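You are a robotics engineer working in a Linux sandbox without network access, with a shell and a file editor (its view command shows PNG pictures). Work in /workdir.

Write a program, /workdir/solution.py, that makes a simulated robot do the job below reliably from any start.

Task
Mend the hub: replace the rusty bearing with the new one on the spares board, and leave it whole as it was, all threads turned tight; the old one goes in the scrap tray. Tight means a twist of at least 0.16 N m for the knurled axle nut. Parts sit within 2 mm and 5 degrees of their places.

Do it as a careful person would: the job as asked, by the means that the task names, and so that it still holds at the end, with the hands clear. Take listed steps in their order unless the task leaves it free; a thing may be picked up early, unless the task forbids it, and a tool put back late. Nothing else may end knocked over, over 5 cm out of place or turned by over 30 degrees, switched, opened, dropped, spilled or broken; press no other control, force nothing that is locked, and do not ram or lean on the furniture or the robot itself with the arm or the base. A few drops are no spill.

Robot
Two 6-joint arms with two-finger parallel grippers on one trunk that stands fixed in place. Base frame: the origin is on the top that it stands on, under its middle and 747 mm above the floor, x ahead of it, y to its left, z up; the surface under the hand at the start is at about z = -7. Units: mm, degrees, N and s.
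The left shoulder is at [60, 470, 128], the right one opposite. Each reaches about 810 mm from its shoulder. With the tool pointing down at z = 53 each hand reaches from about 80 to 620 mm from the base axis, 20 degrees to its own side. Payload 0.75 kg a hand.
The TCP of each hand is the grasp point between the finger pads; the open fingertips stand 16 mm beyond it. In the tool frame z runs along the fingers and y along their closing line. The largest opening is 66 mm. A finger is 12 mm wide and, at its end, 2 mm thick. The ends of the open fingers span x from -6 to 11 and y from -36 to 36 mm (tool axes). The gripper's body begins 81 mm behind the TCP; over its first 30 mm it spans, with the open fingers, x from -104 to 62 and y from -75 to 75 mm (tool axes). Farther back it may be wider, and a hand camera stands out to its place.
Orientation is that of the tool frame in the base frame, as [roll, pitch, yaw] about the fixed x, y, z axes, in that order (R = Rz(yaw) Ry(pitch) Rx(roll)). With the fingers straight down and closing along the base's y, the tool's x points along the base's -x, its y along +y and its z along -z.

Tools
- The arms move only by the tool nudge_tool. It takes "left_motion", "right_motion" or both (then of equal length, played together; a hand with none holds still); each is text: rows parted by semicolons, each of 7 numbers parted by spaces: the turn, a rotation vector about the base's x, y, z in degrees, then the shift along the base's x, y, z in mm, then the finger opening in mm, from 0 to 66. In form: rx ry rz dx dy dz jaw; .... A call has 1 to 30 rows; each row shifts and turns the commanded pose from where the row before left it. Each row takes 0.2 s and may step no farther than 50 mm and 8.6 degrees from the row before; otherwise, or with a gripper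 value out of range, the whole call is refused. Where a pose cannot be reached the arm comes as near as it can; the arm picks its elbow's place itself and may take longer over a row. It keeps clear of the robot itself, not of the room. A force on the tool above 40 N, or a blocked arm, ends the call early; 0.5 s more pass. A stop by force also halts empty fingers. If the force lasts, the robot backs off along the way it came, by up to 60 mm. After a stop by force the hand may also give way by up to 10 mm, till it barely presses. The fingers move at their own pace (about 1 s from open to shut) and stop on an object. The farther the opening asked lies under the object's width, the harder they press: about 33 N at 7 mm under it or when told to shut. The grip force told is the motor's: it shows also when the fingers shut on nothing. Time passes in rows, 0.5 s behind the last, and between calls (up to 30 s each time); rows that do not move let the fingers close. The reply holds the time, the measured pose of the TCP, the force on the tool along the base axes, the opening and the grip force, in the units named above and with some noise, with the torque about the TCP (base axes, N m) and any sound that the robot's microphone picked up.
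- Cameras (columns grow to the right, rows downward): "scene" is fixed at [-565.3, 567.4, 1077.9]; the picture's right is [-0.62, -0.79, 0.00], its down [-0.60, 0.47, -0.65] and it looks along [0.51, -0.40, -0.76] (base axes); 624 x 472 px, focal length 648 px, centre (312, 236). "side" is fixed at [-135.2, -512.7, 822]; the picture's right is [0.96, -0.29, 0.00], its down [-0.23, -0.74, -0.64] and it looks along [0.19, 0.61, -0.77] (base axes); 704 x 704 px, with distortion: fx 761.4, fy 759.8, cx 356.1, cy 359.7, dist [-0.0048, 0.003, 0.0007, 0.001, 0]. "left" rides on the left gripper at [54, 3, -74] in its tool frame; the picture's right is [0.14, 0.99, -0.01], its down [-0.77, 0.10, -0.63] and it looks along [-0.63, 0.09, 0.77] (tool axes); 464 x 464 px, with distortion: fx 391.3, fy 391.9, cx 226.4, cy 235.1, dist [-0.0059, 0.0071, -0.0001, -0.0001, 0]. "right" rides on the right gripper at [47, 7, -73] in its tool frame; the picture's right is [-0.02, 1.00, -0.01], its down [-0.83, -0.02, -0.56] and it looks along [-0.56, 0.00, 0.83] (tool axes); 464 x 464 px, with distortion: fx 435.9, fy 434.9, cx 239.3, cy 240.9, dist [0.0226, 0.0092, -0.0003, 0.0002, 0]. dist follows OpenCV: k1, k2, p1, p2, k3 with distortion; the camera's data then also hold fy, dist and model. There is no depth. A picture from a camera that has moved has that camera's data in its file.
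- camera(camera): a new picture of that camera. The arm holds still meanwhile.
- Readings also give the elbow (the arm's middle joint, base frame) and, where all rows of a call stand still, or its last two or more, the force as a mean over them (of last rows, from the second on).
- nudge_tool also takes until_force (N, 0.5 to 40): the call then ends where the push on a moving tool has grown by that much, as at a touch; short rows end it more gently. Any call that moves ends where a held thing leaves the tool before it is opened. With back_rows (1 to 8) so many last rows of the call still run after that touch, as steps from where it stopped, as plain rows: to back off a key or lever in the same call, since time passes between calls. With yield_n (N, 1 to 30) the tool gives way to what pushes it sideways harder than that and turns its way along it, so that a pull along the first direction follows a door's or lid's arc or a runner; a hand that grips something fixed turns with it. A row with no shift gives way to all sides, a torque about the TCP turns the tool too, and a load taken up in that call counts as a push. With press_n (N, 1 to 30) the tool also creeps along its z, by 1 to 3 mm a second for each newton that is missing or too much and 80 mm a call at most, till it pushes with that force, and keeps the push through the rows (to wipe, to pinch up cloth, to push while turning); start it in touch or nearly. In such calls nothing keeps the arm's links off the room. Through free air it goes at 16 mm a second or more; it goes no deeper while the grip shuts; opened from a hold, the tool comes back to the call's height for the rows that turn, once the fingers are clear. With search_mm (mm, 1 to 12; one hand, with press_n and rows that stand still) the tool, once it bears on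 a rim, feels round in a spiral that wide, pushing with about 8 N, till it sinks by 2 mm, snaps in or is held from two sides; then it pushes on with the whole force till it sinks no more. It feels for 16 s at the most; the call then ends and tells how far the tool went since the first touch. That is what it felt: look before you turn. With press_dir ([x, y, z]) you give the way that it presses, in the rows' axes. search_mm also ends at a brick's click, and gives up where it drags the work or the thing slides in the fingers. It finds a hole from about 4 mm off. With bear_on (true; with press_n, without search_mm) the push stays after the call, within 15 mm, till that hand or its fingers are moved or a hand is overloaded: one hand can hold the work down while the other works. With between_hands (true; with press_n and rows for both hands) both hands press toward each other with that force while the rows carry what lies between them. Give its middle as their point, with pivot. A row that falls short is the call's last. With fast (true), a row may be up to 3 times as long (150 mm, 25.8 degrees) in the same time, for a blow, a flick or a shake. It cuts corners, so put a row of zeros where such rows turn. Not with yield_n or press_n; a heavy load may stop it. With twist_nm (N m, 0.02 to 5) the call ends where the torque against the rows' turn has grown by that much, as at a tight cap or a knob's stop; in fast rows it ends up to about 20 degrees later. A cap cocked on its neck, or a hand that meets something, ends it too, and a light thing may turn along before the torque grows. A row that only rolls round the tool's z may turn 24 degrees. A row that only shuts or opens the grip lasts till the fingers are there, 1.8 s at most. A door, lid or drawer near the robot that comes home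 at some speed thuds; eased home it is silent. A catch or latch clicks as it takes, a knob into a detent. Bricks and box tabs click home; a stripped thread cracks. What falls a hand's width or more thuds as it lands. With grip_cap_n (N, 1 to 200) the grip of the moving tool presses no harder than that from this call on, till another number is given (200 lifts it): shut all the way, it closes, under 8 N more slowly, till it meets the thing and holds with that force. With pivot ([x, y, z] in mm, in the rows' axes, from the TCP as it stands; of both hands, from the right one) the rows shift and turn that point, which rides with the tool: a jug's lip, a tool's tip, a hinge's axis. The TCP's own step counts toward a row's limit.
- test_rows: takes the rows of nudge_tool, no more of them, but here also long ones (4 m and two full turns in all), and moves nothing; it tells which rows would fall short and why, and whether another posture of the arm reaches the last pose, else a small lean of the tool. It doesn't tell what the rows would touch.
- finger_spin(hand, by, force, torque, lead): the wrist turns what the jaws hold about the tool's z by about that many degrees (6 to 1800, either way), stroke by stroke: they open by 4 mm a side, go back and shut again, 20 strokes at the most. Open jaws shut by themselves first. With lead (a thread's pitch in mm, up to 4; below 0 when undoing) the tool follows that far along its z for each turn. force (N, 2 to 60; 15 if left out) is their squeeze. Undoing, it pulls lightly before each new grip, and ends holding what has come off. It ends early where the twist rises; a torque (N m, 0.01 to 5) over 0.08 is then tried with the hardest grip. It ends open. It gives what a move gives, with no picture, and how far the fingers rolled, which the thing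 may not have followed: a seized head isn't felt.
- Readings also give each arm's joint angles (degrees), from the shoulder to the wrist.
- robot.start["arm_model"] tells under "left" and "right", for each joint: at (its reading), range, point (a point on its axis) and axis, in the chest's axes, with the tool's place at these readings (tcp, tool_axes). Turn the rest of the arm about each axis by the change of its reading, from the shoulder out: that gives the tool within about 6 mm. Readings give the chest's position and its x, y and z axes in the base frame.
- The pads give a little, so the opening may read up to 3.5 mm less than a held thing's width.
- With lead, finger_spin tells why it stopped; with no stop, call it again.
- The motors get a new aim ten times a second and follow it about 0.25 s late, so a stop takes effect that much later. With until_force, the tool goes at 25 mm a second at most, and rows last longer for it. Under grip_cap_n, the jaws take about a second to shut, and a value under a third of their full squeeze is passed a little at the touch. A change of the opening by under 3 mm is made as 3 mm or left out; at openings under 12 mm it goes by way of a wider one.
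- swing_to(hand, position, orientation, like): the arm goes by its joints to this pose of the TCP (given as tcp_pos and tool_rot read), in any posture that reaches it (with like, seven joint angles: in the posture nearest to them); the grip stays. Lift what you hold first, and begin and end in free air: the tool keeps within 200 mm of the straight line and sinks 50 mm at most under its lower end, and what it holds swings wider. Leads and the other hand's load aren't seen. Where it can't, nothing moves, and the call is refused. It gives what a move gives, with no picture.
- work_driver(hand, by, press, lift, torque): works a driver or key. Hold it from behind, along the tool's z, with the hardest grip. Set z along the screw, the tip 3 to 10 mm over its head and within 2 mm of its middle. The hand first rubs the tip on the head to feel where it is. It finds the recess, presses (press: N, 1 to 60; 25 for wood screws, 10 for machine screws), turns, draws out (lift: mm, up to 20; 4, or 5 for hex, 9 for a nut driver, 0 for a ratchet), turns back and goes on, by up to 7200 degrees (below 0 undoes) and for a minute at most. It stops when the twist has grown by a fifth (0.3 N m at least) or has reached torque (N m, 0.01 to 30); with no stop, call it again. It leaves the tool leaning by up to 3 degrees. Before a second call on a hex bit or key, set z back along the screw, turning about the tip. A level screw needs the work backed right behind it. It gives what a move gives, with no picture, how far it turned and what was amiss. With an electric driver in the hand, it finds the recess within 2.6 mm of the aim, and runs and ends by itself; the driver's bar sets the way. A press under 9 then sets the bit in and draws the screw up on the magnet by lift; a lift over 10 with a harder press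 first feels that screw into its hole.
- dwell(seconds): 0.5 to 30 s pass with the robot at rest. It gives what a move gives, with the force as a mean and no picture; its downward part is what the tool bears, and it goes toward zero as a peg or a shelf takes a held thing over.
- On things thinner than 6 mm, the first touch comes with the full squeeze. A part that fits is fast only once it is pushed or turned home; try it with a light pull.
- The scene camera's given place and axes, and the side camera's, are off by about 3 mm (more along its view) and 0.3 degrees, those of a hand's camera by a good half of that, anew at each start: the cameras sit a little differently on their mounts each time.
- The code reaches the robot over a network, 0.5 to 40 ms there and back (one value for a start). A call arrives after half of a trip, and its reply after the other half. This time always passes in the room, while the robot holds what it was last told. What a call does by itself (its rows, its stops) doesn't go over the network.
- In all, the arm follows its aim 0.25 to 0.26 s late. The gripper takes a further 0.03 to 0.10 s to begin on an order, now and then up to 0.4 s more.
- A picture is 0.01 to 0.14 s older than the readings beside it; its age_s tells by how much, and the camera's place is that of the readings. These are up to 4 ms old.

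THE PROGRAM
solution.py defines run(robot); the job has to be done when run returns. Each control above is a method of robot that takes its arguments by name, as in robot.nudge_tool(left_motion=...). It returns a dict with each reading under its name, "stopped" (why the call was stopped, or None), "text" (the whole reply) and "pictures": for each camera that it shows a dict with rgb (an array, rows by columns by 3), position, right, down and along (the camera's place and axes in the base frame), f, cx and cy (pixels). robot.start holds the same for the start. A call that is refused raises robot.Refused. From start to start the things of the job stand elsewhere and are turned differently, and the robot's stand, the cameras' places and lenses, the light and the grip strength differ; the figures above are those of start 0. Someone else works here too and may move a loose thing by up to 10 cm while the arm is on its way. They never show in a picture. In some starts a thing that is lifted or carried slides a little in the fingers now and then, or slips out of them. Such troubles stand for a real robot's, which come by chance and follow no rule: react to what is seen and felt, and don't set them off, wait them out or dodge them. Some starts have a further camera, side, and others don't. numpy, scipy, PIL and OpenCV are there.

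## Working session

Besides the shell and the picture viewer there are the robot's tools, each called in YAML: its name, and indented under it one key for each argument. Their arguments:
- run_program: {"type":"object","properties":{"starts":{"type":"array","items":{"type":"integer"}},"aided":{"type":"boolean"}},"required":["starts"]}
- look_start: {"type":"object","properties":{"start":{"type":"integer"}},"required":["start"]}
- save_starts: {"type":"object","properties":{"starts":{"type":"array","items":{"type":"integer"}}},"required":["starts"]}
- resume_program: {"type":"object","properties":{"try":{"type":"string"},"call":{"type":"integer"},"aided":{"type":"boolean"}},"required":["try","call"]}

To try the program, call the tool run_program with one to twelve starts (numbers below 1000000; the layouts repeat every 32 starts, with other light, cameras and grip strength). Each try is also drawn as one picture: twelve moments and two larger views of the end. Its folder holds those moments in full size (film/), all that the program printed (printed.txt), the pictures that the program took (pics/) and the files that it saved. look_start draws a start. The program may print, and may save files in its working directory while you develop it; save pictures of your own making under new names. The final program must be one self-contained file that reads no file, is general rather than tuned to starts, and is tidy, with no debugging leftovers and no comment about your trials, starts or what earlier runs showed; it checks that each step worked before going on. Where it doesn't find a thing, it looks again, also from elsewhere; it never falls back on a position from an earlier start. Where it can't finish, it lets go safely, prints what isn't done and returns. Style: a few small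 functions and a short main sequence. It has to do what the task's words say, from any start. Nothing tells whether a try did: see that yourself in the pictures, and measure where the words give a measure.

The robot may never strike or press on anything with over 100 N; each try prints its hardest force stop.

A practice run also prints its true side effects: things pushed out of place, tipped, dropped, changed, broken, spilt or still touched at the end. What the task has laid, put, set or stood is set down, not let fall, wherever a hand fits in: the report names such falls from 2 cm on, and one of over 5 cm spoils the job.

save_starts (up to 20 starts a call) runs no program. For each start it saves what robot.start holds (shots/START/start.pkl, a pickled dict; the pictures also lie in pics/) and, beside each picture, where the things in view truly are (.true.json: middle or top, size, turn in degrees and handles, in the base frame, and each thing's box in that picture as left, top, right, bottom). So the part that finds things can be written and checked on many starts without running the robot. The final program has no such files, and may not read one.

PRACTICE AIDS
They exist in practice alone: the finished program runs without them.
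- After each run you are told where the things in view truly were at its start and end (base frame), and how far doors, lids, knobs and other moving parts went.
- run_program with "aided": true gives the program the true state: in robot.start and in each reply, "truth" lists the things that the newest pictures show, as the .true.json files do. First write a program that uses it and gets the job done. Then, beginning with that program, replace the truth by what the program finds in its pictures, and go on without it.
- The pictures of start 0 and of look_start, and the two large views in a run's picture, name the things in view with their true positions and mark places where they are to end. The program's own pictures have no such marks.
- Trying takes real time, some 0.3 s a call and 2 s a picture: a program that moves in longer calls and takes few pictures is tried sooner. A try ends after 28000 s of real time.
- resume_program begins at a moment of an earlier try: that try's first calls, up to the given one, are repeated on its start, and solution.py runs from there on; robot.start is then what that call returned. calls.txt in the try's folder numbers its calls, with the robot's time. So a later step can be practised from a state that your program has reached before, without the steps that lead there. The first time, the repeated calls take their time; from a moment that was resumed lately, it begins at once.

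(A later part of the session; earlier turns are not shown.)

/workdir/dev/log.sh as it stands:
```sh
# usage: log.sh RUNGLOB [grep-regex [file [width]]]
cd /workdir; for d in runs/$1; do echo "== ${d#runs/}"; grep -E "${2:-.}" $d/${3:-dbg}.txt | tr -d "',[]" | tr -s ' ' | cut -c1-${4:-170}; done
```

run_program:
  starts: [197,206,208,213,216,217,220,221,223]
  aided: true

```text
start 197: the program ran to its end; ended at 1402 s after 1125 calls; force stops 0; side effects: none; picture: runs/061_start197/film.png
truly, at the start (base frame, mm): axle stand middle [147.0, 40.0, 75.0], turned -103.0 degrees; bearing middle [12.0, -276.0, 3.0], turned -176.0 degrees; hub shell middle [147.0, 40.0, 87.0], turned -103.0 degrees; bearing middle [147.0, 40.0, 121.0], turned -103.0 degrees; dust cap middle [147.0, 40.0, 132.0], turned -103.0 degrees; knurled axle nut middle [147.0, 40.0, 147.0], turned -178.0 degrees; scrap tray top [88.0, 210.0, 2.0], turned 89.0 degrees; orange t-shirt middle [448.0, 411.0, 30.0], its own corners (two of the hem, then the upper outer ends) [[451.0, 498.0, 0.0], [453.0, 418.0, 0.0], [341.0, 385.0, -1.0], [532.0, 452.0, -1.0]], the middle of its top edge [402.0, 329.0, 0.0], 21% lying open; hub leaflet middle [389.0, 37.0, 131.0], turned -88.0 degrees; scrap tray middle [88.0, 210.0, 9.0], turned -91.0 degrees; spares board middle [65.0, -305.0, 2.0], turned -42.0 degrees
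truly, at the end (base frame, mm): axle stand middle [147.0, 41.0, 75.0], turned -103.0 degrees; hub shell middle [147.0, 41.0, 87.0], turned -104.0 degrees; bearing middle [147.0, 41.0, 121.0], turned -104.0 degrees; dust cap middle [148.0, 41.0, 132.0], turned -104.0 degrees; knurled axle nut middle [147.0, 41.0, 146.0], turned -140.0 degrees; rusty bearing middle [106.0, 220.0, 7.0], turned -146.0 degrees; scrap tray top [88.0, 210.0, 2.0], turned 89.0 degrees; orange t-shirt middle [448.0, 411.0, 30.0], its own corners (two of the hem, then the upper outer ends) [[451.0, 498.0, 0.0], [453.0, 418.0, 0.0], [341.0, 385.0, -1.0], [532.0, 452.0, -1.0]], the middle of its top edge [402.0, 329.0, 0.0], 21% lying open; spares board middle [65.0, -305.0, 2.0], turned -42.0 degrees
The hub is mended, and the rusty bearing is in the scrap tray.

start 206: the program ran to its end; ended at 1350 s after 1132 calls; force stops 0; side effects: none; picture: runs/061_start206/film.png
truly, at the start (base frame, mm): axle stand middle [121.0, -66.0, 70.0], turned -119.0 degrees; bearing middle [202.0, -278.0, 12.0], turned 144.0 degrees; hub shell middle [121.0, -66.0, 81.0], turned -119.0 degrees; bearing middle [121.0, -66.0, 113.0], turned -119.0 degrees; dust cap middle [121.0, -66.0, 124.0], turned -119.0 degrees; knurled axle nut middle [121.0, -66.0, 139.0], turned 65.0 degrees; scrap tray top [266.0, 227.0, 2.0], turned 71.0 degrees; hub leaflet middle [461.0, -107.0, 131.0], turned -96.0 degrees; spares board middle [214.0, -267.0, 3.0], turned -73.0 degrees; scrap tray middle [266.0, 227.0, 9.0], turned -109.0 degrees
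truly, at the end (base frame, mm): axle stand middle [120.0, -66.0, 70.0], turned -119.0 degrees; hub shell middle [120.0, -65.0, 81.0], turned -140.0 degrees; bearing middle [120.0, -65.0, 113.0], turned -140.0 degrees; dust cap middle [120.0, -65.0, 124.0], turned -121.0 degrees; knurled axle nut middle [120.0, -66.0, 137.0], turned -103.0 degrees; rusty bearing middle [270.0, 233.0, 7.0], turned 179.0 degrees; scrap tray top [270.0, 230.0, 2.0], turned 71.0 degrees; orange t-shirt middle [522.0, 438.0, 31.0], its own corners (two of the hem, then the upper outer ends) [[515.0, 524.0, 0.0], [527.0, 446.0, 0.0], [419.0, 399.0, -1.0], [601.0, 488.0, -1.0]], the middle of its top edge [486.0, 351.0, 0.0], 21% lying open; scrap tray middle [270.0, 230.0, 9.0], turned -109.0 degrees; spares board middle [214.0, -267.0, 3.0], turned -73.0 degrees; hub leaflet middle [461.0, -107.0, 131.0], turned -96.0 degrees
The hub is mended, and the rusty bearing is in the scrap tray.

start 208: the program ran to its end; ended at 1139 s after 920 calls; force stops 0; side effects: none; picture: runs/061_start208/film.png
truly, at the start (base frame, mm): axle stand middle [156.0, -104.0, 70.0], turned -67.0 degrees; bearing middle [98.0, -252.0, 1.0], turned 99.0 degrees; hub shell middle [156.0, -104.0, 82.0], turned -67.0 degrees; bearing middle [156.0, -104.0, 115.0], turned -67.0 degrees; dust cap middle [156.0, -104.0, 127.0], turned -67.0 degrees; knurled axle nut middle [156.0, -104.0, 140.0], turned 52.0 degrees; rusty bearing middle [156.0, -104.0, 49.0], turned -67.0 degrees; scrap tray top [179.0, 205.0, 0.0], turned 81.0 degrees; hub leaflet middle [395.0, -13.0, 128.0], turned -101.0 degrees; scrap tray middle [179.0, 205.0, 6.0], turned -99.0 degrees; spares board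 middle [67.0, -316.0, 0.0], turned -117.0 degrees; orange t-shirt middle [466.0, 372.0, 28.0], its own corners (two of the hem, then the upper outer ends) [[468.0, 458.0, -3.0], [471.0, 379.0, -3.0], [360.0, 344.0, -3.0], [550.0, 413.0, -3.0]], the middle of its top edge [421.0, 289.0, -2.0], 21% lying open
truly, at the end (base frame, mm): axle stand middle [155.0, -104.0, 70.0], turned -67.0 degrees; bearing middle [155.0, -104.0, 49.0], turned 136.0 degrees; hub shell middle [155.0, -104.0, 82.0], turned -70.0 degrees; bearing middle [155.0, -104.0, 115.0], turned -70.0 degrees; dust cap middle [155.0, -104.0, 127.0], turned -67.0 degrees; knurled axle nut middle [155.0, -104.0, 140.0], turned 13.0 degrees; rusty bearing middle [202.0, 204.0, 5.0], turned -97.0 degrees; scrap tray top [179.0, 205.0, 0.0], turned 82.0 degrees; orange t-shirt middle [466.0, 372.0, 28.0], its own corners (two of the hem, then the upper outer ends) [[468.0, 458.0, -3.0], [471.0, 379.0, -3.0], [360.0, 344.0, -3.0], [550.0, 413.0, -3.0]], the middle of its top edge [421.0, 289.0, -2.0], 21% lying open; scrap tray middle [179.0, 205.0, 6.0], turned -98.0 degrees; spares board middle [67.0, -316.0, 0.0], turned -117.0 degrees
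The hub is mended, and the rusty bearing is in the scrap tray.

start 213: the program ran to its end; ended at 1182 s after 980 calls; force stops 0; side effects: none; picture: runs/061_start213/film.png
truly, at the start (base frame, mm): axle stand middle [200.0, -38.0, 66.0], turned -98.0 degrees; bearing middle [183.0, -331.0, 10.0], turned -74.0 degrees; hub shell middle [200.0, -38.0, 77.0], turned -98.0 degrees; bearing middle [200.0, -38.0, 107.0], turned -98.0 degrees; dust cap middle [200.0, -38.0, 118.0], turned -98.0 degrees; knurled axle nut middle [200.0, -38.0, 130.0], turned -98.0 degrees; scrap tray top [199.0, 150.0, 0.0], turned 96.0 degrees; hub leaflet middle [430.0, -155.0, 129.0], turned -107.0 degrees; scrap tray middle [199.0, 150.0, 7.0], turned -84.0 degrees; spares board middle [159.0, -300.0, 1.0], turned -88.0 degrees; orange t-shirt middle [448.0, 381.0, 29.0], its own corners (two of the hem, then the upper outer ends) [[435.0, 466.0, -2.0], [452.0, 389.0, -2.0], [348.0, 335.0, -2.0], [523.0, 436.0, -2.0]], the middle of its top edge [418.0, 292.0, -1.0], 21% lying open
truly, at the end (base frame, mm): axle stand middle [201.0, -40.0, 66.0], turned -100.0 degrees; bearing middle [201.0, -40.0, 46.0], turned -24.0 degrees; hub shell middle [201.0, -40.0, 77.0], turned -100.0 degrees; bearing middle [201.0, -40.0, 107.0], turned -100.0 degrees; dust cap middle [202.0, -40.0, 118.0], turned -102.0 degrees; knurled axle nut middle [201.0, -40.0, 130.0], turned 179.0 degrees; rusty bearing middle [201.0, 151.0, 5.0], turned -93.0 degrees; scrap tray top [199.0, 150.0, 0.0], turned 96.0 degrees; orange t-shirt middle [448.0, 381.0, 29.0], its own corners (two of the hem, then the upper outer ends) [[435.0, 466.0, -2.0], [452.0, 389.0, -2.0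], [348.0, 335.0, -2.0], [523.0, 436.0, -2.0]], the middle of its top edge [418.0, 292.0, -1.0], 21% lying open; hub leaflet middle [430.0, -155.0, 129.0], turned -107.0 degrees; spares board middle [159.0, -300.0, 1.0], turned -88.0 degrees; scrap tray middle [199.0, 150.0, 7.0], turned -84.0 degrees
The hub is mended, and the rusty bearing is in the scrap tray.

start 216: the program ran to its end; ended at 1271 s after 1036 calls; force stops 0; side effects: none; picture: runs/061_start216/film.png
truly, at the start (base frame, mm): axle stand middle [68.0, -141.0, 70.0], turned -122.0 degrees; bearing middle [223.0, -225.0, 8.0], turned -33.0 degrees; hub shell middle [68.0, -141.0, 82.0], turned -122.0 degrees; bearing middle [68.0, -141.0, 115.0], turned -122.0 degrees; dust cap middle [68.0, -141.0, 126.0], turned -122.0 degrees; knurled axle nut middle [68.0, -141.0, 140.0], turned 132.0 degrees; scrap tray top [135.0, 258.0, 0.0], turned 52.0 degrees; orange t-shirt middle [416.0, 481.0, 28.0], its own corners (two of the hem, then the upper outer ends) [[397.0, 566.0, -2.0], [419.0, 490.0, -3.0], [320.0, 428.0, -3.0], [487.0, 542.0, -3.0]], the middle of its top edge [393.0, 390.0, -2.0], 21% lying open; spares board middle [188.0, -258.0, 0.0], turned -102.0 degrees; scrap tray middle [135.0, 258.0, 6.0], turned -128.0 degrees
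truly, at the end (base frame, mm): axle stand middle [68.0, -141.0, 70.0], turned -122.0 degrees; bearing middle [68.0, -141.0, 49.0], turned -2.0 degrees; hub shell middle [68.0, -141.0, 82.0], turned -121.0 degrees; bearing middle [68.0, -141.0, 115.0], turned -121.0 degrees; dust cap middle [68.0, -141.0, 126.0], turned -124.0 degrees; knurled axle nut middle [68.0, -141.0, 139.0], turned -124.0 degrees; rusty bearing middle [133.0, 259.0, 5.0], turned -28.0 degrees; scrap tray top [135.0, 258.0, 0.0], turned 52.0 degrees; orange t-shirt middle [416.0, 481.0, 28.0], its own corners (two of the hem, then the upper outer ends) [[397.0, 566.0, -2.0], [419.0, 490.0, -3.0], [320.0, 428.0, -3.0], [487.0, 542.0, -3.0]], the middle of its top edge [393.0, 390.0, -2.0], 21% lying open; spares board middle [188.0, -258.0, 0.0], turned -102.0 degrees; scrap tray middle [135.0, 258.0, 6.0], turned -128.0 degrees
The hub is mended, and the rusty bearing is in the scrap tray.

start 217: the program ran to its end; ended at 1215 s after 957 calls; force stops 0; side effects: none; picture: runs/061_start217/film.png
truly, at the start (base frame, mm): axle stand middle [171.0, -46.0, 71.0], turned 86.0 degrees; bearing middle [76.0, 322.0, 3.0], turned 116.0 degrees; hub shell middle [171.0, -46.0, 82.0], turned 86.0 degrees; bearing middle [171.0, -46.0, 115.0], turned 86.0 degrees; dust cap middle [171.0, -46.0, 126.0], turned 86.0 degrees; knurled axle nut middle [171.0, -46.0, 139.0], turned 86.0 degrees; scrap tray top [14.0, -199.0, 1.0], turned -116.0 degrees; spares board middle [150.0, 245.0, 2.0], turned 83.0 degrees
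truly, at the end (base frame, mm): axle stand middle [171.0, -46.0, 71.0], turned 86.0 degrees; spacer tube middle [171.0, -46.0, 82.0], turned 81.0 degrees; hub shell middle [171.0, -46.0, 82.0], turned 84.0 degrees; bearing middle [171.0, -46.0, 115.0], turned 84.0 degrees; dust cap middle [171.0, -46.0, 126.0], turned 84.0 degrees; knurled axle nut middle [171.0, -46.0, 139.0], turned 57.0 degrees; rusty bearing middle [21.0, -214.0, 6.0], turned 149.0 degrees; scrap tray top [13.0, -200.0, 1.0], turned -116.0 degrees; spares board middle [150.0, 245.0, 2.0], turned 83.0 degrees
The hub is mended, and the rusty bearing is in the scrap tray.

start 220: the program ran to its end; ended at 1052 s after 766 calls; force stops 0; side effects: none; picture: runs/061_start220/film.png
truly, at the start (base frame, mm): axle stand middle [144.0, 60.0, 73.0], turned -91.0 degrees; bearing middle [186.0, -235.0, 9.0], turned -98.0 degrees; hub shell middle [144.0, 60.0, 85.0], turned -91.0 degrees; bearing middle [144.0, 60.0, 119.0], turned -91.0 degrees; dust cap middle [144.0, 60.0, 131.0], turned -91.0 degrees; knurled axle nut middle [144.0, 60.0, 146.0], turned -98.0 degrees; rusty bearing middle [144.0, 60.0, 51.0], turned -91.0 degrees; scrap tray top [128.0, 282.0, 0.0], turned 105.0 degrees; orange t-shirt middle [380.0, 544.0, 28.0], its own corners (two of the hem, then the upper outer ends) [[358.0, 627.0, -2.0], [383.0, 552.0, -2.0], [286.0, 487.0, -3.0], [448.0, 607.0, -3.0]], the middle of its top edge [360.0, 452.0, -2.0], 21% lying open; hub leaflet middle [423.0, 163.0, 129.0], turned -70.0 degrees; scrap tray middle [128.0, 282.0, 7.0], turned -75.0 degrees; spares board middle [175.0, -205.0, 0.0], turned -103.0 degrees
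truly, at the end (base frame, mm): axle stand middle [144.0, 60.0, 73.0], turned -91.0 degrees; bearing middle [144.0, 60.0, 51.0], turned -152.0 degrees; spacer tube middle [144.0, 59.0, 85.0], turned -85.0 degrees; hub shell middle [-3.0, 170.0, 29.0], turned -113.0 degrees; bearing middle [-3.0, 170.0, 63.0], turned -113.0 degrees; dust cap middle [245.0, 170.0, 3.0], turned -67.0 degrees; knurled axle nut middle [274.0, 94.0, 3.0], turned -78.0 degrees; rusty bearing middle [121.0, 282.0, 5.0], turned 6.0 degrees; scrap tray top [128.0, 283.0, 0.0], turned 105.0 degrees; orange t-shirt middle [380.0, 544.0, 28.0], its own corners (two of the hem, then the upper outer ends) [[358.0, 627.0, -2.0], [383.0, 552.0, -2.0], [286.0, 487.0, -3.0], [448.0, 607.0, -3.0]], the middle of its top edge [360.0, 452.0, -2.0], 21% lying open; hub leaflet middle [423.0, 163.0, 129.0], turned -70.0 degrees; scrap tray middle [128.0, 283.0, 7.0], turned -75.0 degrees; spares board middle [176.0, -205.0, 0.0], turned -103.0 degrees
Stopped because the hub shell is no longer where it was. Not done: mount hub shell, mount dust cap, mount axle nut.

start 221: the program ran to its end; ended at 1567 s after 1334 calls; force stops 0; side effects: none; picture: runs/061_start221/film.png
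truly, at the start (base frame, mm): axle stand middle [171.0, -84.0, 64.0], turned -17.0 degrees; bearing middle [117.0, -301.0, -2.0], turned 144.0 degrees; hub shell middle [171.0, -84.0, 76.0], turned -17.0 degrees; bearing middle [171.0, -84.0, 107.0], turned -17.0 degrees; dust cap middle [171.0, -84.0, 118.0], turned -17.0 degrees; knurled axle nut middle [171.0, -84.0, 134.0], turned -21.0 degrees; scrap tray top [152.0, 80.0, -3.0], turned 71.0 degrees; hub leaflet middle [418.0, -131.0, 126.0], turned -118.0 degrees; spares board middle [179.0, -340.0, -3.0], turned -109.0 degrees; orange t-shirt middle [518.0, 300.0, 25.0], its own corners (two of the hem, then the upper outer ends) [[521.0, 387.0, -5.0], [523.0, 307.0, -6.0], [411.0, 273.0, -6.0], [602.0, 341.0, -6.0]], the middle of its top edge [472.0, 218.0, -5.0], 21% lying open
truly, at the end (base frame, mm): axle stand middle [171.0, -84.0, 64.0], turned -17.0 degrees; bearing middle [171.0, -84.0, 44.0], turned -179.0 degrees; hub shell middle [171.0, -84.0, 76.0], turned -27.0 degrees; bearing middle [171.0, -84.0, 107.0], turned -27.0 degrees; dust cap middle [171.0, -84.0, 118.0], turned -18.0 degrees; knurled axle nut middle [171.0, -84.0, 131.0], turned -93.0 degrees; rusty bearing middle [167.0, 85.0, 2.0], turned -19.0 degrees; scrap tray top [151.0, 81.0, -3.0], turned 70.0 degrees; spares board middle [179.0, -340.0, -3.0], turned -109.0 degrees; orange t-shirt middle [518.0, 300.0, 25.0], its own corners (two of the hem, then the upper outer ends) [[521.0, 387.0, -5.0], [523.0, 307.0, -6.0], [411.0, 273.0, -6.0], [602.0, 341.0, -6.0]], the middle of its top edge [472.0, 218.0, -5.0], 21% lying open; hub leaflet middle [418.0, -131.0, 126.0], turned -118.0 degrees
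The hub is mended, and the rusty bearing is in the scrap tray.

start 223: the program ran to its end; ended at 1219 s after 1003 calls; force stops 0; side effects: none; picture: runs/061_start223/film.png
truly, at the start (base frame, mm): axle stand middle [169.0, -123.0, 63.0], turned -82.0 degrees; bearing middle [237.0, -378.0, 4.0], turned -111.0 degrees; hub shell middle [169.0, -123.0, 74.0], turned -82.0 degrees; bearing middle [169.0, -123.0, 106.0], turned -82.0 degrees; dust cap middle [169.0, -123.0, 117.0], turned -82.0 degrees; knurled axle nut middle [169.0, -123.0, 131.0], turned 147.0 degrees; scrap tray top [80.0, 185.0, -5.0], turned 130.0 degrees; orange t-shirt middle [292.0, 439.0, 24.0], its own corners (two of the hem, then the upper outer ends) [[258.0, 518.0, -7.0], [294.0, 448.0, -7.0], [207.0, 370.0, -8.0], [351.0, 511.0, -8.0]], the middle of its top edge [285.0, 345.0, -7.0], 21% lying open; spares board middle [207.0, -341.0, -5.0], turned -103.0 degrees
truly, at the end (base frame, mm): axle stand middle [169.0, -123.0, 63.0], turned -82.0 degrees; bearing middle [169.0, -123.0, 42.0], turned -65.0 degrees; hub shell middle [169.0, -123.0, 74.0], turned -81.0 degrees; bearing middle [169.0, -123.0, 106.0], turned -81.0 degrees; dust cap middle [169.0, -123.0, 117.0], turned -80.0 degrees; knurled axle nut middle [169.0, -123.0, 129.0], turned -24.0 degrees; rusty bearing middle [80.0, 185.0, 0.0], turned -95.0 degrees; scrap tray top [80.0, 185.0, -5.0], turned 130.0 degrees; orange t-shirt middle [292.0, 439.0, 24.0], its own corners (two of the hem, then the upper outer ends) [[258.0, 518.0, -7.0], [294.0, 448.0, -7.0], [207.0, 370.0, -8.0], [351.0, 511.0, -8.0]], the middle of its top edge [285.0, 345.0, -7.0], 21% lying open; spares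 board middle [207.0, -342.0, -5.0], turned -103.0 degrees; hub leaflet middle [394.0, 74.0, 124.0], turned -59.0 degrees
The hub is mended, and the rusty bearing is in the scrap tray.
```

```bash
cd /workdir && bash dev/log.sh '061*' 'TROUB|!|Error|travel|nut end|enter hub|slid hub|before press' dbg 200 | grep -v 'torque grew'
```

```text
== 061_start197
559/714 TROUBLE the fingers missed the new bearing | mount:1623 slide_on:1382 over_axle:1350 fetch:1235 pick_up:1127 grasp:1067
812/1018 enter hub shell 0 left 3.4 -0.11 0.16
825/1030 enter hub shell 1 left 2.0 -0.03 -2.19
833/1037 enter hub shell 2 left 3.3 0.4 0.47
845/1048 enter hub shell 3 left -0.3 0.2 -2.24
855/1059 slid hub shell left 0.1 high -1.9
878/1082 before press 0.14217224833811315
1114/1390 nut end 0.40097149150219025
== 061_start206
686/832 TROUBLE the fingers missed the hub shell | mount:1623 slide_on:1382 over_axle:1350 fetch:1230 pick_up:1127 grasp:1067
736/888 enter hub shell 0 left 4.6 -1.1 0.25
746/897 enter hub shell 1 left 3.9 0.06 0.42
755/906 enter hub shell 2 left 3.9 0.55 -0.01
765/915 enter hub shell 3 left 4.9 -0.57 -1.43
775/925 enter hub shell 4 left 4.0 0.64 0.01
784/933 enter hub shell 5 left 4.7 -0.77 2.04
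794/942 enter hub shell 6 left 5.0 0.18 -1.72
794/942 TROUBLE the hub shell does not go on the axle | mount:1623 slide_on:1383 enter:1376
829/980 enter hub shell 0 left 4.0 -0.07 0.36
841/992 enter hub shell 1 left -0.7 1.05 0.21
847/998 slid hub shell left 6.8 high 4.8
872/1024 before press 0.15466146714800288
1121/1338 nut end -0.26832659101822287
== 061_start208
481/596 TROUBLE the new bearing is no longer where it was | mount:1623 slide_on:1382 over_axle:1350 fetch:1230 pick_up:1121
667/835 enter hub shell 0 left -1.6 -0.21 -0.85
676/844 slid hub shell left 2.5 high 0.5
702/872 before press 0.003389895878456173
909/1128 nut end 0.8131898814326348
== 061_start213
700/842 enter hub shell 0 left 0.2 0.17 -0.24
709/852 slid hub shell left 2.8 high 0.8
732/876 before press 0.17893919981646889
969/1171 nut end -0.24803681639659203
== 061_start216
733/904 enter hub shell 0 left 3.8 -0.27 0.36
746/916 enter hub shell 1 left 0.1 0.2 0.05
755/926 slid hub shell left 2.7 high 0.7
782/954 before press 0.1568984699365359
1025/1260 nut end 0.35215607734306786
== 061_start217
692/887 enter hub shell 0 left 0.3 -0.04 0.02
703/899 slid hub shell left 3.0 high 1.0
728/925 before press -0.27731096895145413
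946/1204 nut end 0.5749180161732568
== 061_start220
403/492 travel left 133.44 151.86 164.75 -78. -13. 119. 2. 47. -1. room -4 ends -4 7
708/890 TROUBLE the hub shell is no longer where it was | mount:1623 slide_on:1382 over_axle:1350 fetch:1230 pick_up:1121
718/919 TROUBLE the hub shell is no longer where it was | mount:1623 slide_on:1382 over_axle:1350 fetch:1230 pick_up:1121
728/948 TROUBLE the hub shell is no longer where it was | mount:1623 slide_on:1382 over_axle:1350 fetch:1230 pick_up:1121
738/978 TROUBLE the hub shell is no longer where it was | mount:1623 slide_on:1382 over_axle:1350 fetch:1230 pick_up:1121
748/1008 TROUBLE the hub shell is no longer where it was | mount:1623 slide_on:1382 over_axle:1350 fetch:1230 pick_up:1121
758/1039 TROUBLE the hub shell is no longer where it was | mount:1623 slide_on:1382 over_axle:1350 fetch:1230 pick_up:1121
== 061_start221
297/374 ! right stopped in row 4 (right hand): the held thing left the tool; the commanded pose is now the measured one 168.07 -84.7 170.85 1.1 0.1 0.3
297/374 TROUBLE the right arm was stopped on its way | remove:1615 take_off:1341 lift_clear:1271 creep:546 move:535 play:492
707/860 TROUBLE the new bearing does not go on the axle | mount:1623 slide_on:1383 enter:1376
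789/939 TROUBLE the new bearing does not go on the axle | mount:1623 slide_on:1383 enter:1376
871/1018 TROUBLE the new bearing does not go on the axle | mount:1623 slide_on:1383 enter:1376
1060/1227 enter hub shell 0 left 0.2 -0.94 1.78
1070/1238 slid hub shell left 3.5 high 1.5
1096/1266 before press 0.9260321677924708
1323/1556 nut end 0.34484146409585037
== 061_start223
704/853 enter hub shell 0 left -0.1 -0.84 -0.5 
714/864 slid hub shell left 2.6 high 0.6
740/891 before press 0.3172515925291606
992/1208 nut end 0.4615134761583306
```

```bash
cd /workdir && sed -n '/STEP mount hub shell/,$p' runs/061_start220/all.txt | cut -c1-170 | head -12; grep -B7 'TROUBLE the fingers missed' runs/061_start197/all.txt | cut -c1-190;  grep -B4 'TROUBLE the fingers missed' runs/061_start206/all.txt | cut -c1-190; cat dev/ov.py | head -20
```

```text
702/866 STEP mount hub shell [('axle st', 144, 60, 73, 0), ('hub she', -3, 170, 29, 0)]
702/866    travel left [ 13.56 198.45 115.25] [-100.   -1.  112.    2.   71.   -1.] room 38 ends 42 11
705/870   see loose hub shell [  7.42 167.91   0.03] [ 0.  -0.3] 0.5 scores [0.5 0.5 0.5] p79
705/870    travel left [  7.45 167.29 119.82] [-100.    5.  105.    1.   73.   -1.] room 36 ends 36 4
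708/890   see loose hub shell [  7.17 167.73   0.21] [ 0.1 -0.4] 0.31 scores [0.31 0.31 0.31] p80
708/890 TROUBLE the hub shell is no longer where it was | mount:1623 slide_on:1382 over_axle:1350 fetch:1230 pick_up:1121
712/897 STEP mount hub shell [('axle st', 144, 60, 73, 0), ('hub she', -3, 170, 29, 0)]
712/897    travel left [  5.35 199.68 115.25] [-102.   -1.  112.    2.   71.  -18.] room 35 ends 35 5
715/899   see loose hub shell [  7.62 167.78   0.22] [-0.  -0.2] 0.54 scores [0.54 0.54 0.54] p81
715/899    travel left [  7.53 167.39 120.01] [-100.    5.  105.    2.   73.  -16.] room 38 ends 39 4
718/919   see loose hub shell [  7.25 167.75   0.23] [ 0.1 -0.5] 0.26 scores [0.26 0.25 0.26] p82
718/919 TROUBLE the hub shell is no longer where it was | mount:1623 slide_on:1382 over_axle:1350 fetch:1230 pick_up:1121
541/682    creep 1 19.4/4 17.3/3 16.6/4 15.9/5 15.3/5 14.5/4 13.5/4 11.9/4 11.3/4 10.2/4 7.8/1 7.5/3 6.2/5 6.3/6 6.2/12 aim 6.5 [0.09 0.08] trim [ 0.2  0.4 -0.8 -0.1 -0.1 -0. ]
541/682  set new bearing [ 108.07 -103.94   -5.76]
544/686    travel right [ 330.1 -410.   318. ] [ 14.  -1.  72.  -1. 107.   3.] room 27 ends 38 24
546/692    travel left [ 108.07 -103.94   51.78] [-87.  64.  25.   3.  90.  -6.] room 29 ends 32 40
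550/702   see loose new bearing [ 107.69 -106.46   -3.67] [ 0.4 -0.2] 0.9 scores [0.9 0.9 0.9] p56
557/712    creep 1 8.6/4 7.0/5 3.3/4 2.4/5 1.9/4 -0.6/4 aim 2.8 [0.61 0.55] trim [ 0.1  0.1 -0.2 -0.1 -0.3  0.2]
559/714  grasp new bearing 0.0 22.6 f -2.6 [-2.02 -0.94  3.97]
559/714 TROUBLE the fingers missed the new bearing | mount:1623 slide_on:1382 over_axle:1350 fetch:1235 pick_up:1127 grasp:1067
673/816    travel right [259.13  -2.37 115.56] [68. 44. 51. -3. 86.  2.] room 39 ends 39 4
676/820   see loose hub shell [259.37  -4.03   0.39] [0.1 0.9] 0.72 scores [0.72 0.71 0.72] p67
684/830    creep 1 9.1/5 6.9/5 4.7/6 2.1/4 1.3/4 1.0/5 -3.5/0 aim 0.9 [-0.61 -2.3 ] trim [ 0.1  0.2 -0.4  0.2  0.2 -0.1]
686/832  grasp hub shell 36.7 33.8 f -0.1 [-2.97  0.14 61.67]
686/832 TROUBLE the fingers missed the hub shell | mount:1623 slide_on:1382 over_axle:1350 fetch:1230 pick_up:1127 grasp:1067
# usage: ov.py RUNGLOB filter-expr [cols size]
__name__='x'; exec(open('/workdir/dev/t9.py').read())
ims=[]; full=os.environ.get('FULL')
for d in sorted(glob.glob('/workdir/runs/'+sys.argv[1])):
    for s in looks(d):
        if not eval(sys.argv[2],dict(s,name=s['part']['name'],np=np)): continue
        v=view_of(s); part=Part(**s['part']); pts,_=outline(v,part,s['pose'],s['size']); u=v.project(apply(s['pose'],pts))
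        c=np.clip((u.min(0)+u.max(0))/2,0,463); h=min(232,max((u.max(0)-u.min(0)).max()*.62,40))
        if full: c,h=(232,232),232
        ims.append(draw(v,[u],max(1,int(300/h)),(*c,h),text='%s p%d %s %.2f'%(d.split('start')[1],s['n'],s['tag'],s['score'])))
print(len(ims)); mont(ims[:int(os.environ.get('N',36))],int(sys.argv[3]) if len(sys.argv)>3 else 5,int(sys.argv[4]) if len(sys.argv)>4 else 280,rot=False)
```

```bash
cd /workdir && grep -E 'adjust|gauge' runs/061_start221/all.txt | sed -n '7p;$p' | cut -c1-200; sed -n '/STEP mount new bearing/,$p' runs/061_start221/all.txt | grep -E 'enter|see hub|see hand|TROUB|mounted' | sed -E 's/scores.*slid/slid/; s/free.*//' | cut -c1-130 | head -62
```

```text
32/41  adjust [ 0.64 -0.01 -0.31 -1.15  0.92  1.42] [ 8.13 -0.05  0.19] [-2.58 -2.12 -0.08] 0.9646 [168.11 -83.73] 1.7
83/116  gauge 2.6292713142283333 45.1
589/732   see hand new bearing [ 113.96 -300.17    0.62] [ 1.1 -3.1] 0.87 slid [ 0.3   0.11 -0.17  0.38  0.25  0.14] 
593/740   see hand new bearing [287.76 -11.95  47.17] [-0.3  0.2] 0.84 slid [ 0.17 -0.   -0.16  0.21  0.36  0.08] 
624/776   see hand new bearing [287.85 -11.6    1.02] [-0.3 -0.1] 0.85 slid [ 0.39  0.23 -0.6   0.51  0.04 -0.  ] 
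628/783   see hub axle [170.   -87.24  -0.03] [-0.1 -0.3] 0.58 p79
630/785   see hand new bearing [168.73 -88.43 156.37] [0. 0.] 0.75 slid [ 0.02  0.03 -0.07 -0.06  0.01  0.  ] 
641/796  enter new bearing 0 left 5.2 [-0.65 -0.17]
651/805  enter new bearing 1 left 5.3 [0.28 0.31]
661/815  enter new bearing 2 left 5.3 [-0.18 -0.92]
672/826  enter new bearing 3 left 5.1 [ 0.88 -0.15]
684/837  enter new bearing 4 left 4.9 [-0.94  1.85]
696/849  enter new bearing 5 left 5.0 [-0.23  1.06]
707/860  enter new bearing 6 left 4.9 [-1.96  0.66]
707/860 TROUBLE the new bearing does not go on the axle | mount:1623 slide_on:1383 enter:1376
714/866   see hub axle [170.96 -86.78   0.08] [-0.2 -0.2] 0.66 p81
716/868   see hand new bearing [170.6  -86.55 157.86] [-0.1 -1.6] 0.8 slid [-0.1   0.1  -0.25 -0.09 -1.71 -0.01] 
726/878  enter new bearing 0 left 5.7 [-0.56 -0.22]
736/887  enter new bearing 1 left 5.5 [0.02 0.42]
747/898  enter new bearing 2 left 5.6 [ 0.25 -0.36]
756/907  enter new bearing 3 left 5.6 [ 1.05 -0.28]
766/917  enter new bearing 4 left 5.5 [0.16 0.86]
780/930  enter new bearing 5 left 5.4 [-0.73 -1.12]
789/939  enter new bearing 6 left 5.4 [-1.51  0.58]
789/939 TROUBLE the new bearing does not go on the axle | mount:1623 slide_on:1383 enter:1376
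796/945   see hub axle [167.14 -87.68  -0.05] [ 0.4 -0.2] 0.51 p83
798/947   see hand new bearing [166.94 -89.24 154.38] [ 0.3 -0.2] 0.76 slid [-0.2   0.04  0.2  -0.24 -0.05 -0.01] 
811/960  enter new bearing 0 left 5.3 [-0.37  0.47]
821/970  enter new bearing 1 left 5.2 [-0.05  0.56]
830/979  enter new bearing 2 left 5.2 [ 0.02 -0.52]
840/988  enter new bearing 3 left 5.1 [ 0.55 -0.19]
850/998  enter new bearing 4 left 5.1 [-1.35  0.04]
861/1009  enter new bearing 5 left 5.3 [0.39 0.83]
871/1018  enter new bearing 6 left 5.2 [-0.92 -1.25]
871/1018 TROUBLE the new bearing does not go on the axle | mount:1623 slide_on:1383 enter:1376
878/1024   see hub axle [168.73 -87.19   0.05] [0.2 0.2] 0.57 p85
880/1026   see hand new bearing [168.57 -86.27 155.45] [ 0.  -0.3] 0.76 slid [-0.06  0.03 -0.01 -0.14 -0.3  -0.  ] 
890/1036  enter new bearing 0 left 5.5 [-0.84 -0.37]
898/1044  enter new bearing 1 left 5.1 [-2.34  0.49]
907/1052  enter new bearing 2 left 5.3 [-0.19  0.35]
916/1061  enter new bearing 3 left 5.2 [-0.5  -0.77]
930/1075  enter new bearing 4 left -2.6 [-1.09  1.46]
956/1106   see hub axle [168.1  -83.97   0.25] [-0.1 -0.1] 0.69 p87
956/1106  mounted new bearing 0.6748667569346196 [('axle st', 171, -84, 64, 0), ('bearing', 171, -84, 44, 0), ('bearing', -35, -16
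973/1124   see hand spacer tube [ 103.2  -212.28    3.39] [-0.5 -0.5] 0.6 slid [ 0.96 -0.29  0.76  0.4  -0.16  0.  ] 
977/1130   see hub axle [168.01 -83.86  -0.09] [-0.1 -0.1] 0.64 p91
979/1133   see hand spacer tube [166.74 -84.49 155.68] [ 0.1 -0. ] 0.63 slid [-0.01  0.3   0.04 -0.17  0.01 -0.  ] 
991/1145  enter spacer tube 0 left 0.0 [-0.12 -0.27]
1015/1173   see hub axle [167.83 -83.47   0.35] [ 0.1 -0.3] 0.67 p93
1015/1173  mounted spacer tube 0.4182081191516147 [('axle st', 171, -84, 64, 0), ('spacer ', 172, -84, 76, 0)]
1032/1192   see hand hub shell [ -36.94 -166.8     1.89] [-0.5  0.8] 0.88 slid [ 0.25  0.03 -0.64 -0.01  0.02  0.  ] 
1036/1200   see hub axle [168.84 -87.88   0.17] [0.3 0.7] 0.53 p97
1038/1203   see hand hub shell [167.56 -86.64 155.  ] [ 0.1 -0.2] 0.88 slid [-0.18  0.14 -0.03 -0.14 -0.19 -0.  ] 
1060/1227  enter hub shell 0 left 0.2 [-0.94  1.78]
1076/1245   see hub hub shell [168.34 -84.47  52.62] [-0.2  0.3] 0.67 p99
1108/1279   see hub hub shell [168.06 -84.25  52.85] [-0.1  0. ] 0.67 p100
1108/1279  mounted hub shell 0.8642370411224078 [('axle st', 171, -84, 64, 0), ('hub she', 171, -84, 76, 0)]
1126/1298   see hand dust cap [ 179.46 -219.9     0.41] [0.2 0.3] 0.73 slid [-0.16  0.72  0.44  0.01  0.36  0.  ] 
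1130/1304   see hub hub shell [167.83 -83.9   52.38] [-0.1 -0.2] 0.71 p104
1132/1306   see hand dust cap [166.3  -85.26 152.33] [0.4 1.4] 0.7 slid [-0.05  0.01  0.06 -0.01  0.76  0.  ] 
1148/1322  enter dust cap 0 left 0.1 [ 0.5  -0.84]
1164/1338   see hub hub shell [168.07 -84.25  52.61] [-0.2 -0.1] 0.64 p106
1164/1338  mounted dust cap 0.5369869106752105 [('axle st', 171, -84, 64, 0), ('dust ca', 171, -84, 118, 0)]
1181/1356   see hand axle nut [  56.3  -158.12    0.86] [ 0.  -0.3] 0.64 slid [ 0.47 -0.64  0.19  0.05 -0.1   0.  ] 
```

```bash
cd /workdir && FULL=1 python3 dev/ov.py '061_start22[01]' '(tag=="hub" and name=="axle" and n in (79,81,83,85,87,91,97) and abs(pose[1,3]+85)<10) or (tag=="loose" and name=="hub shell" and n in (79,80,82))' 5 300
```

```text
10
```

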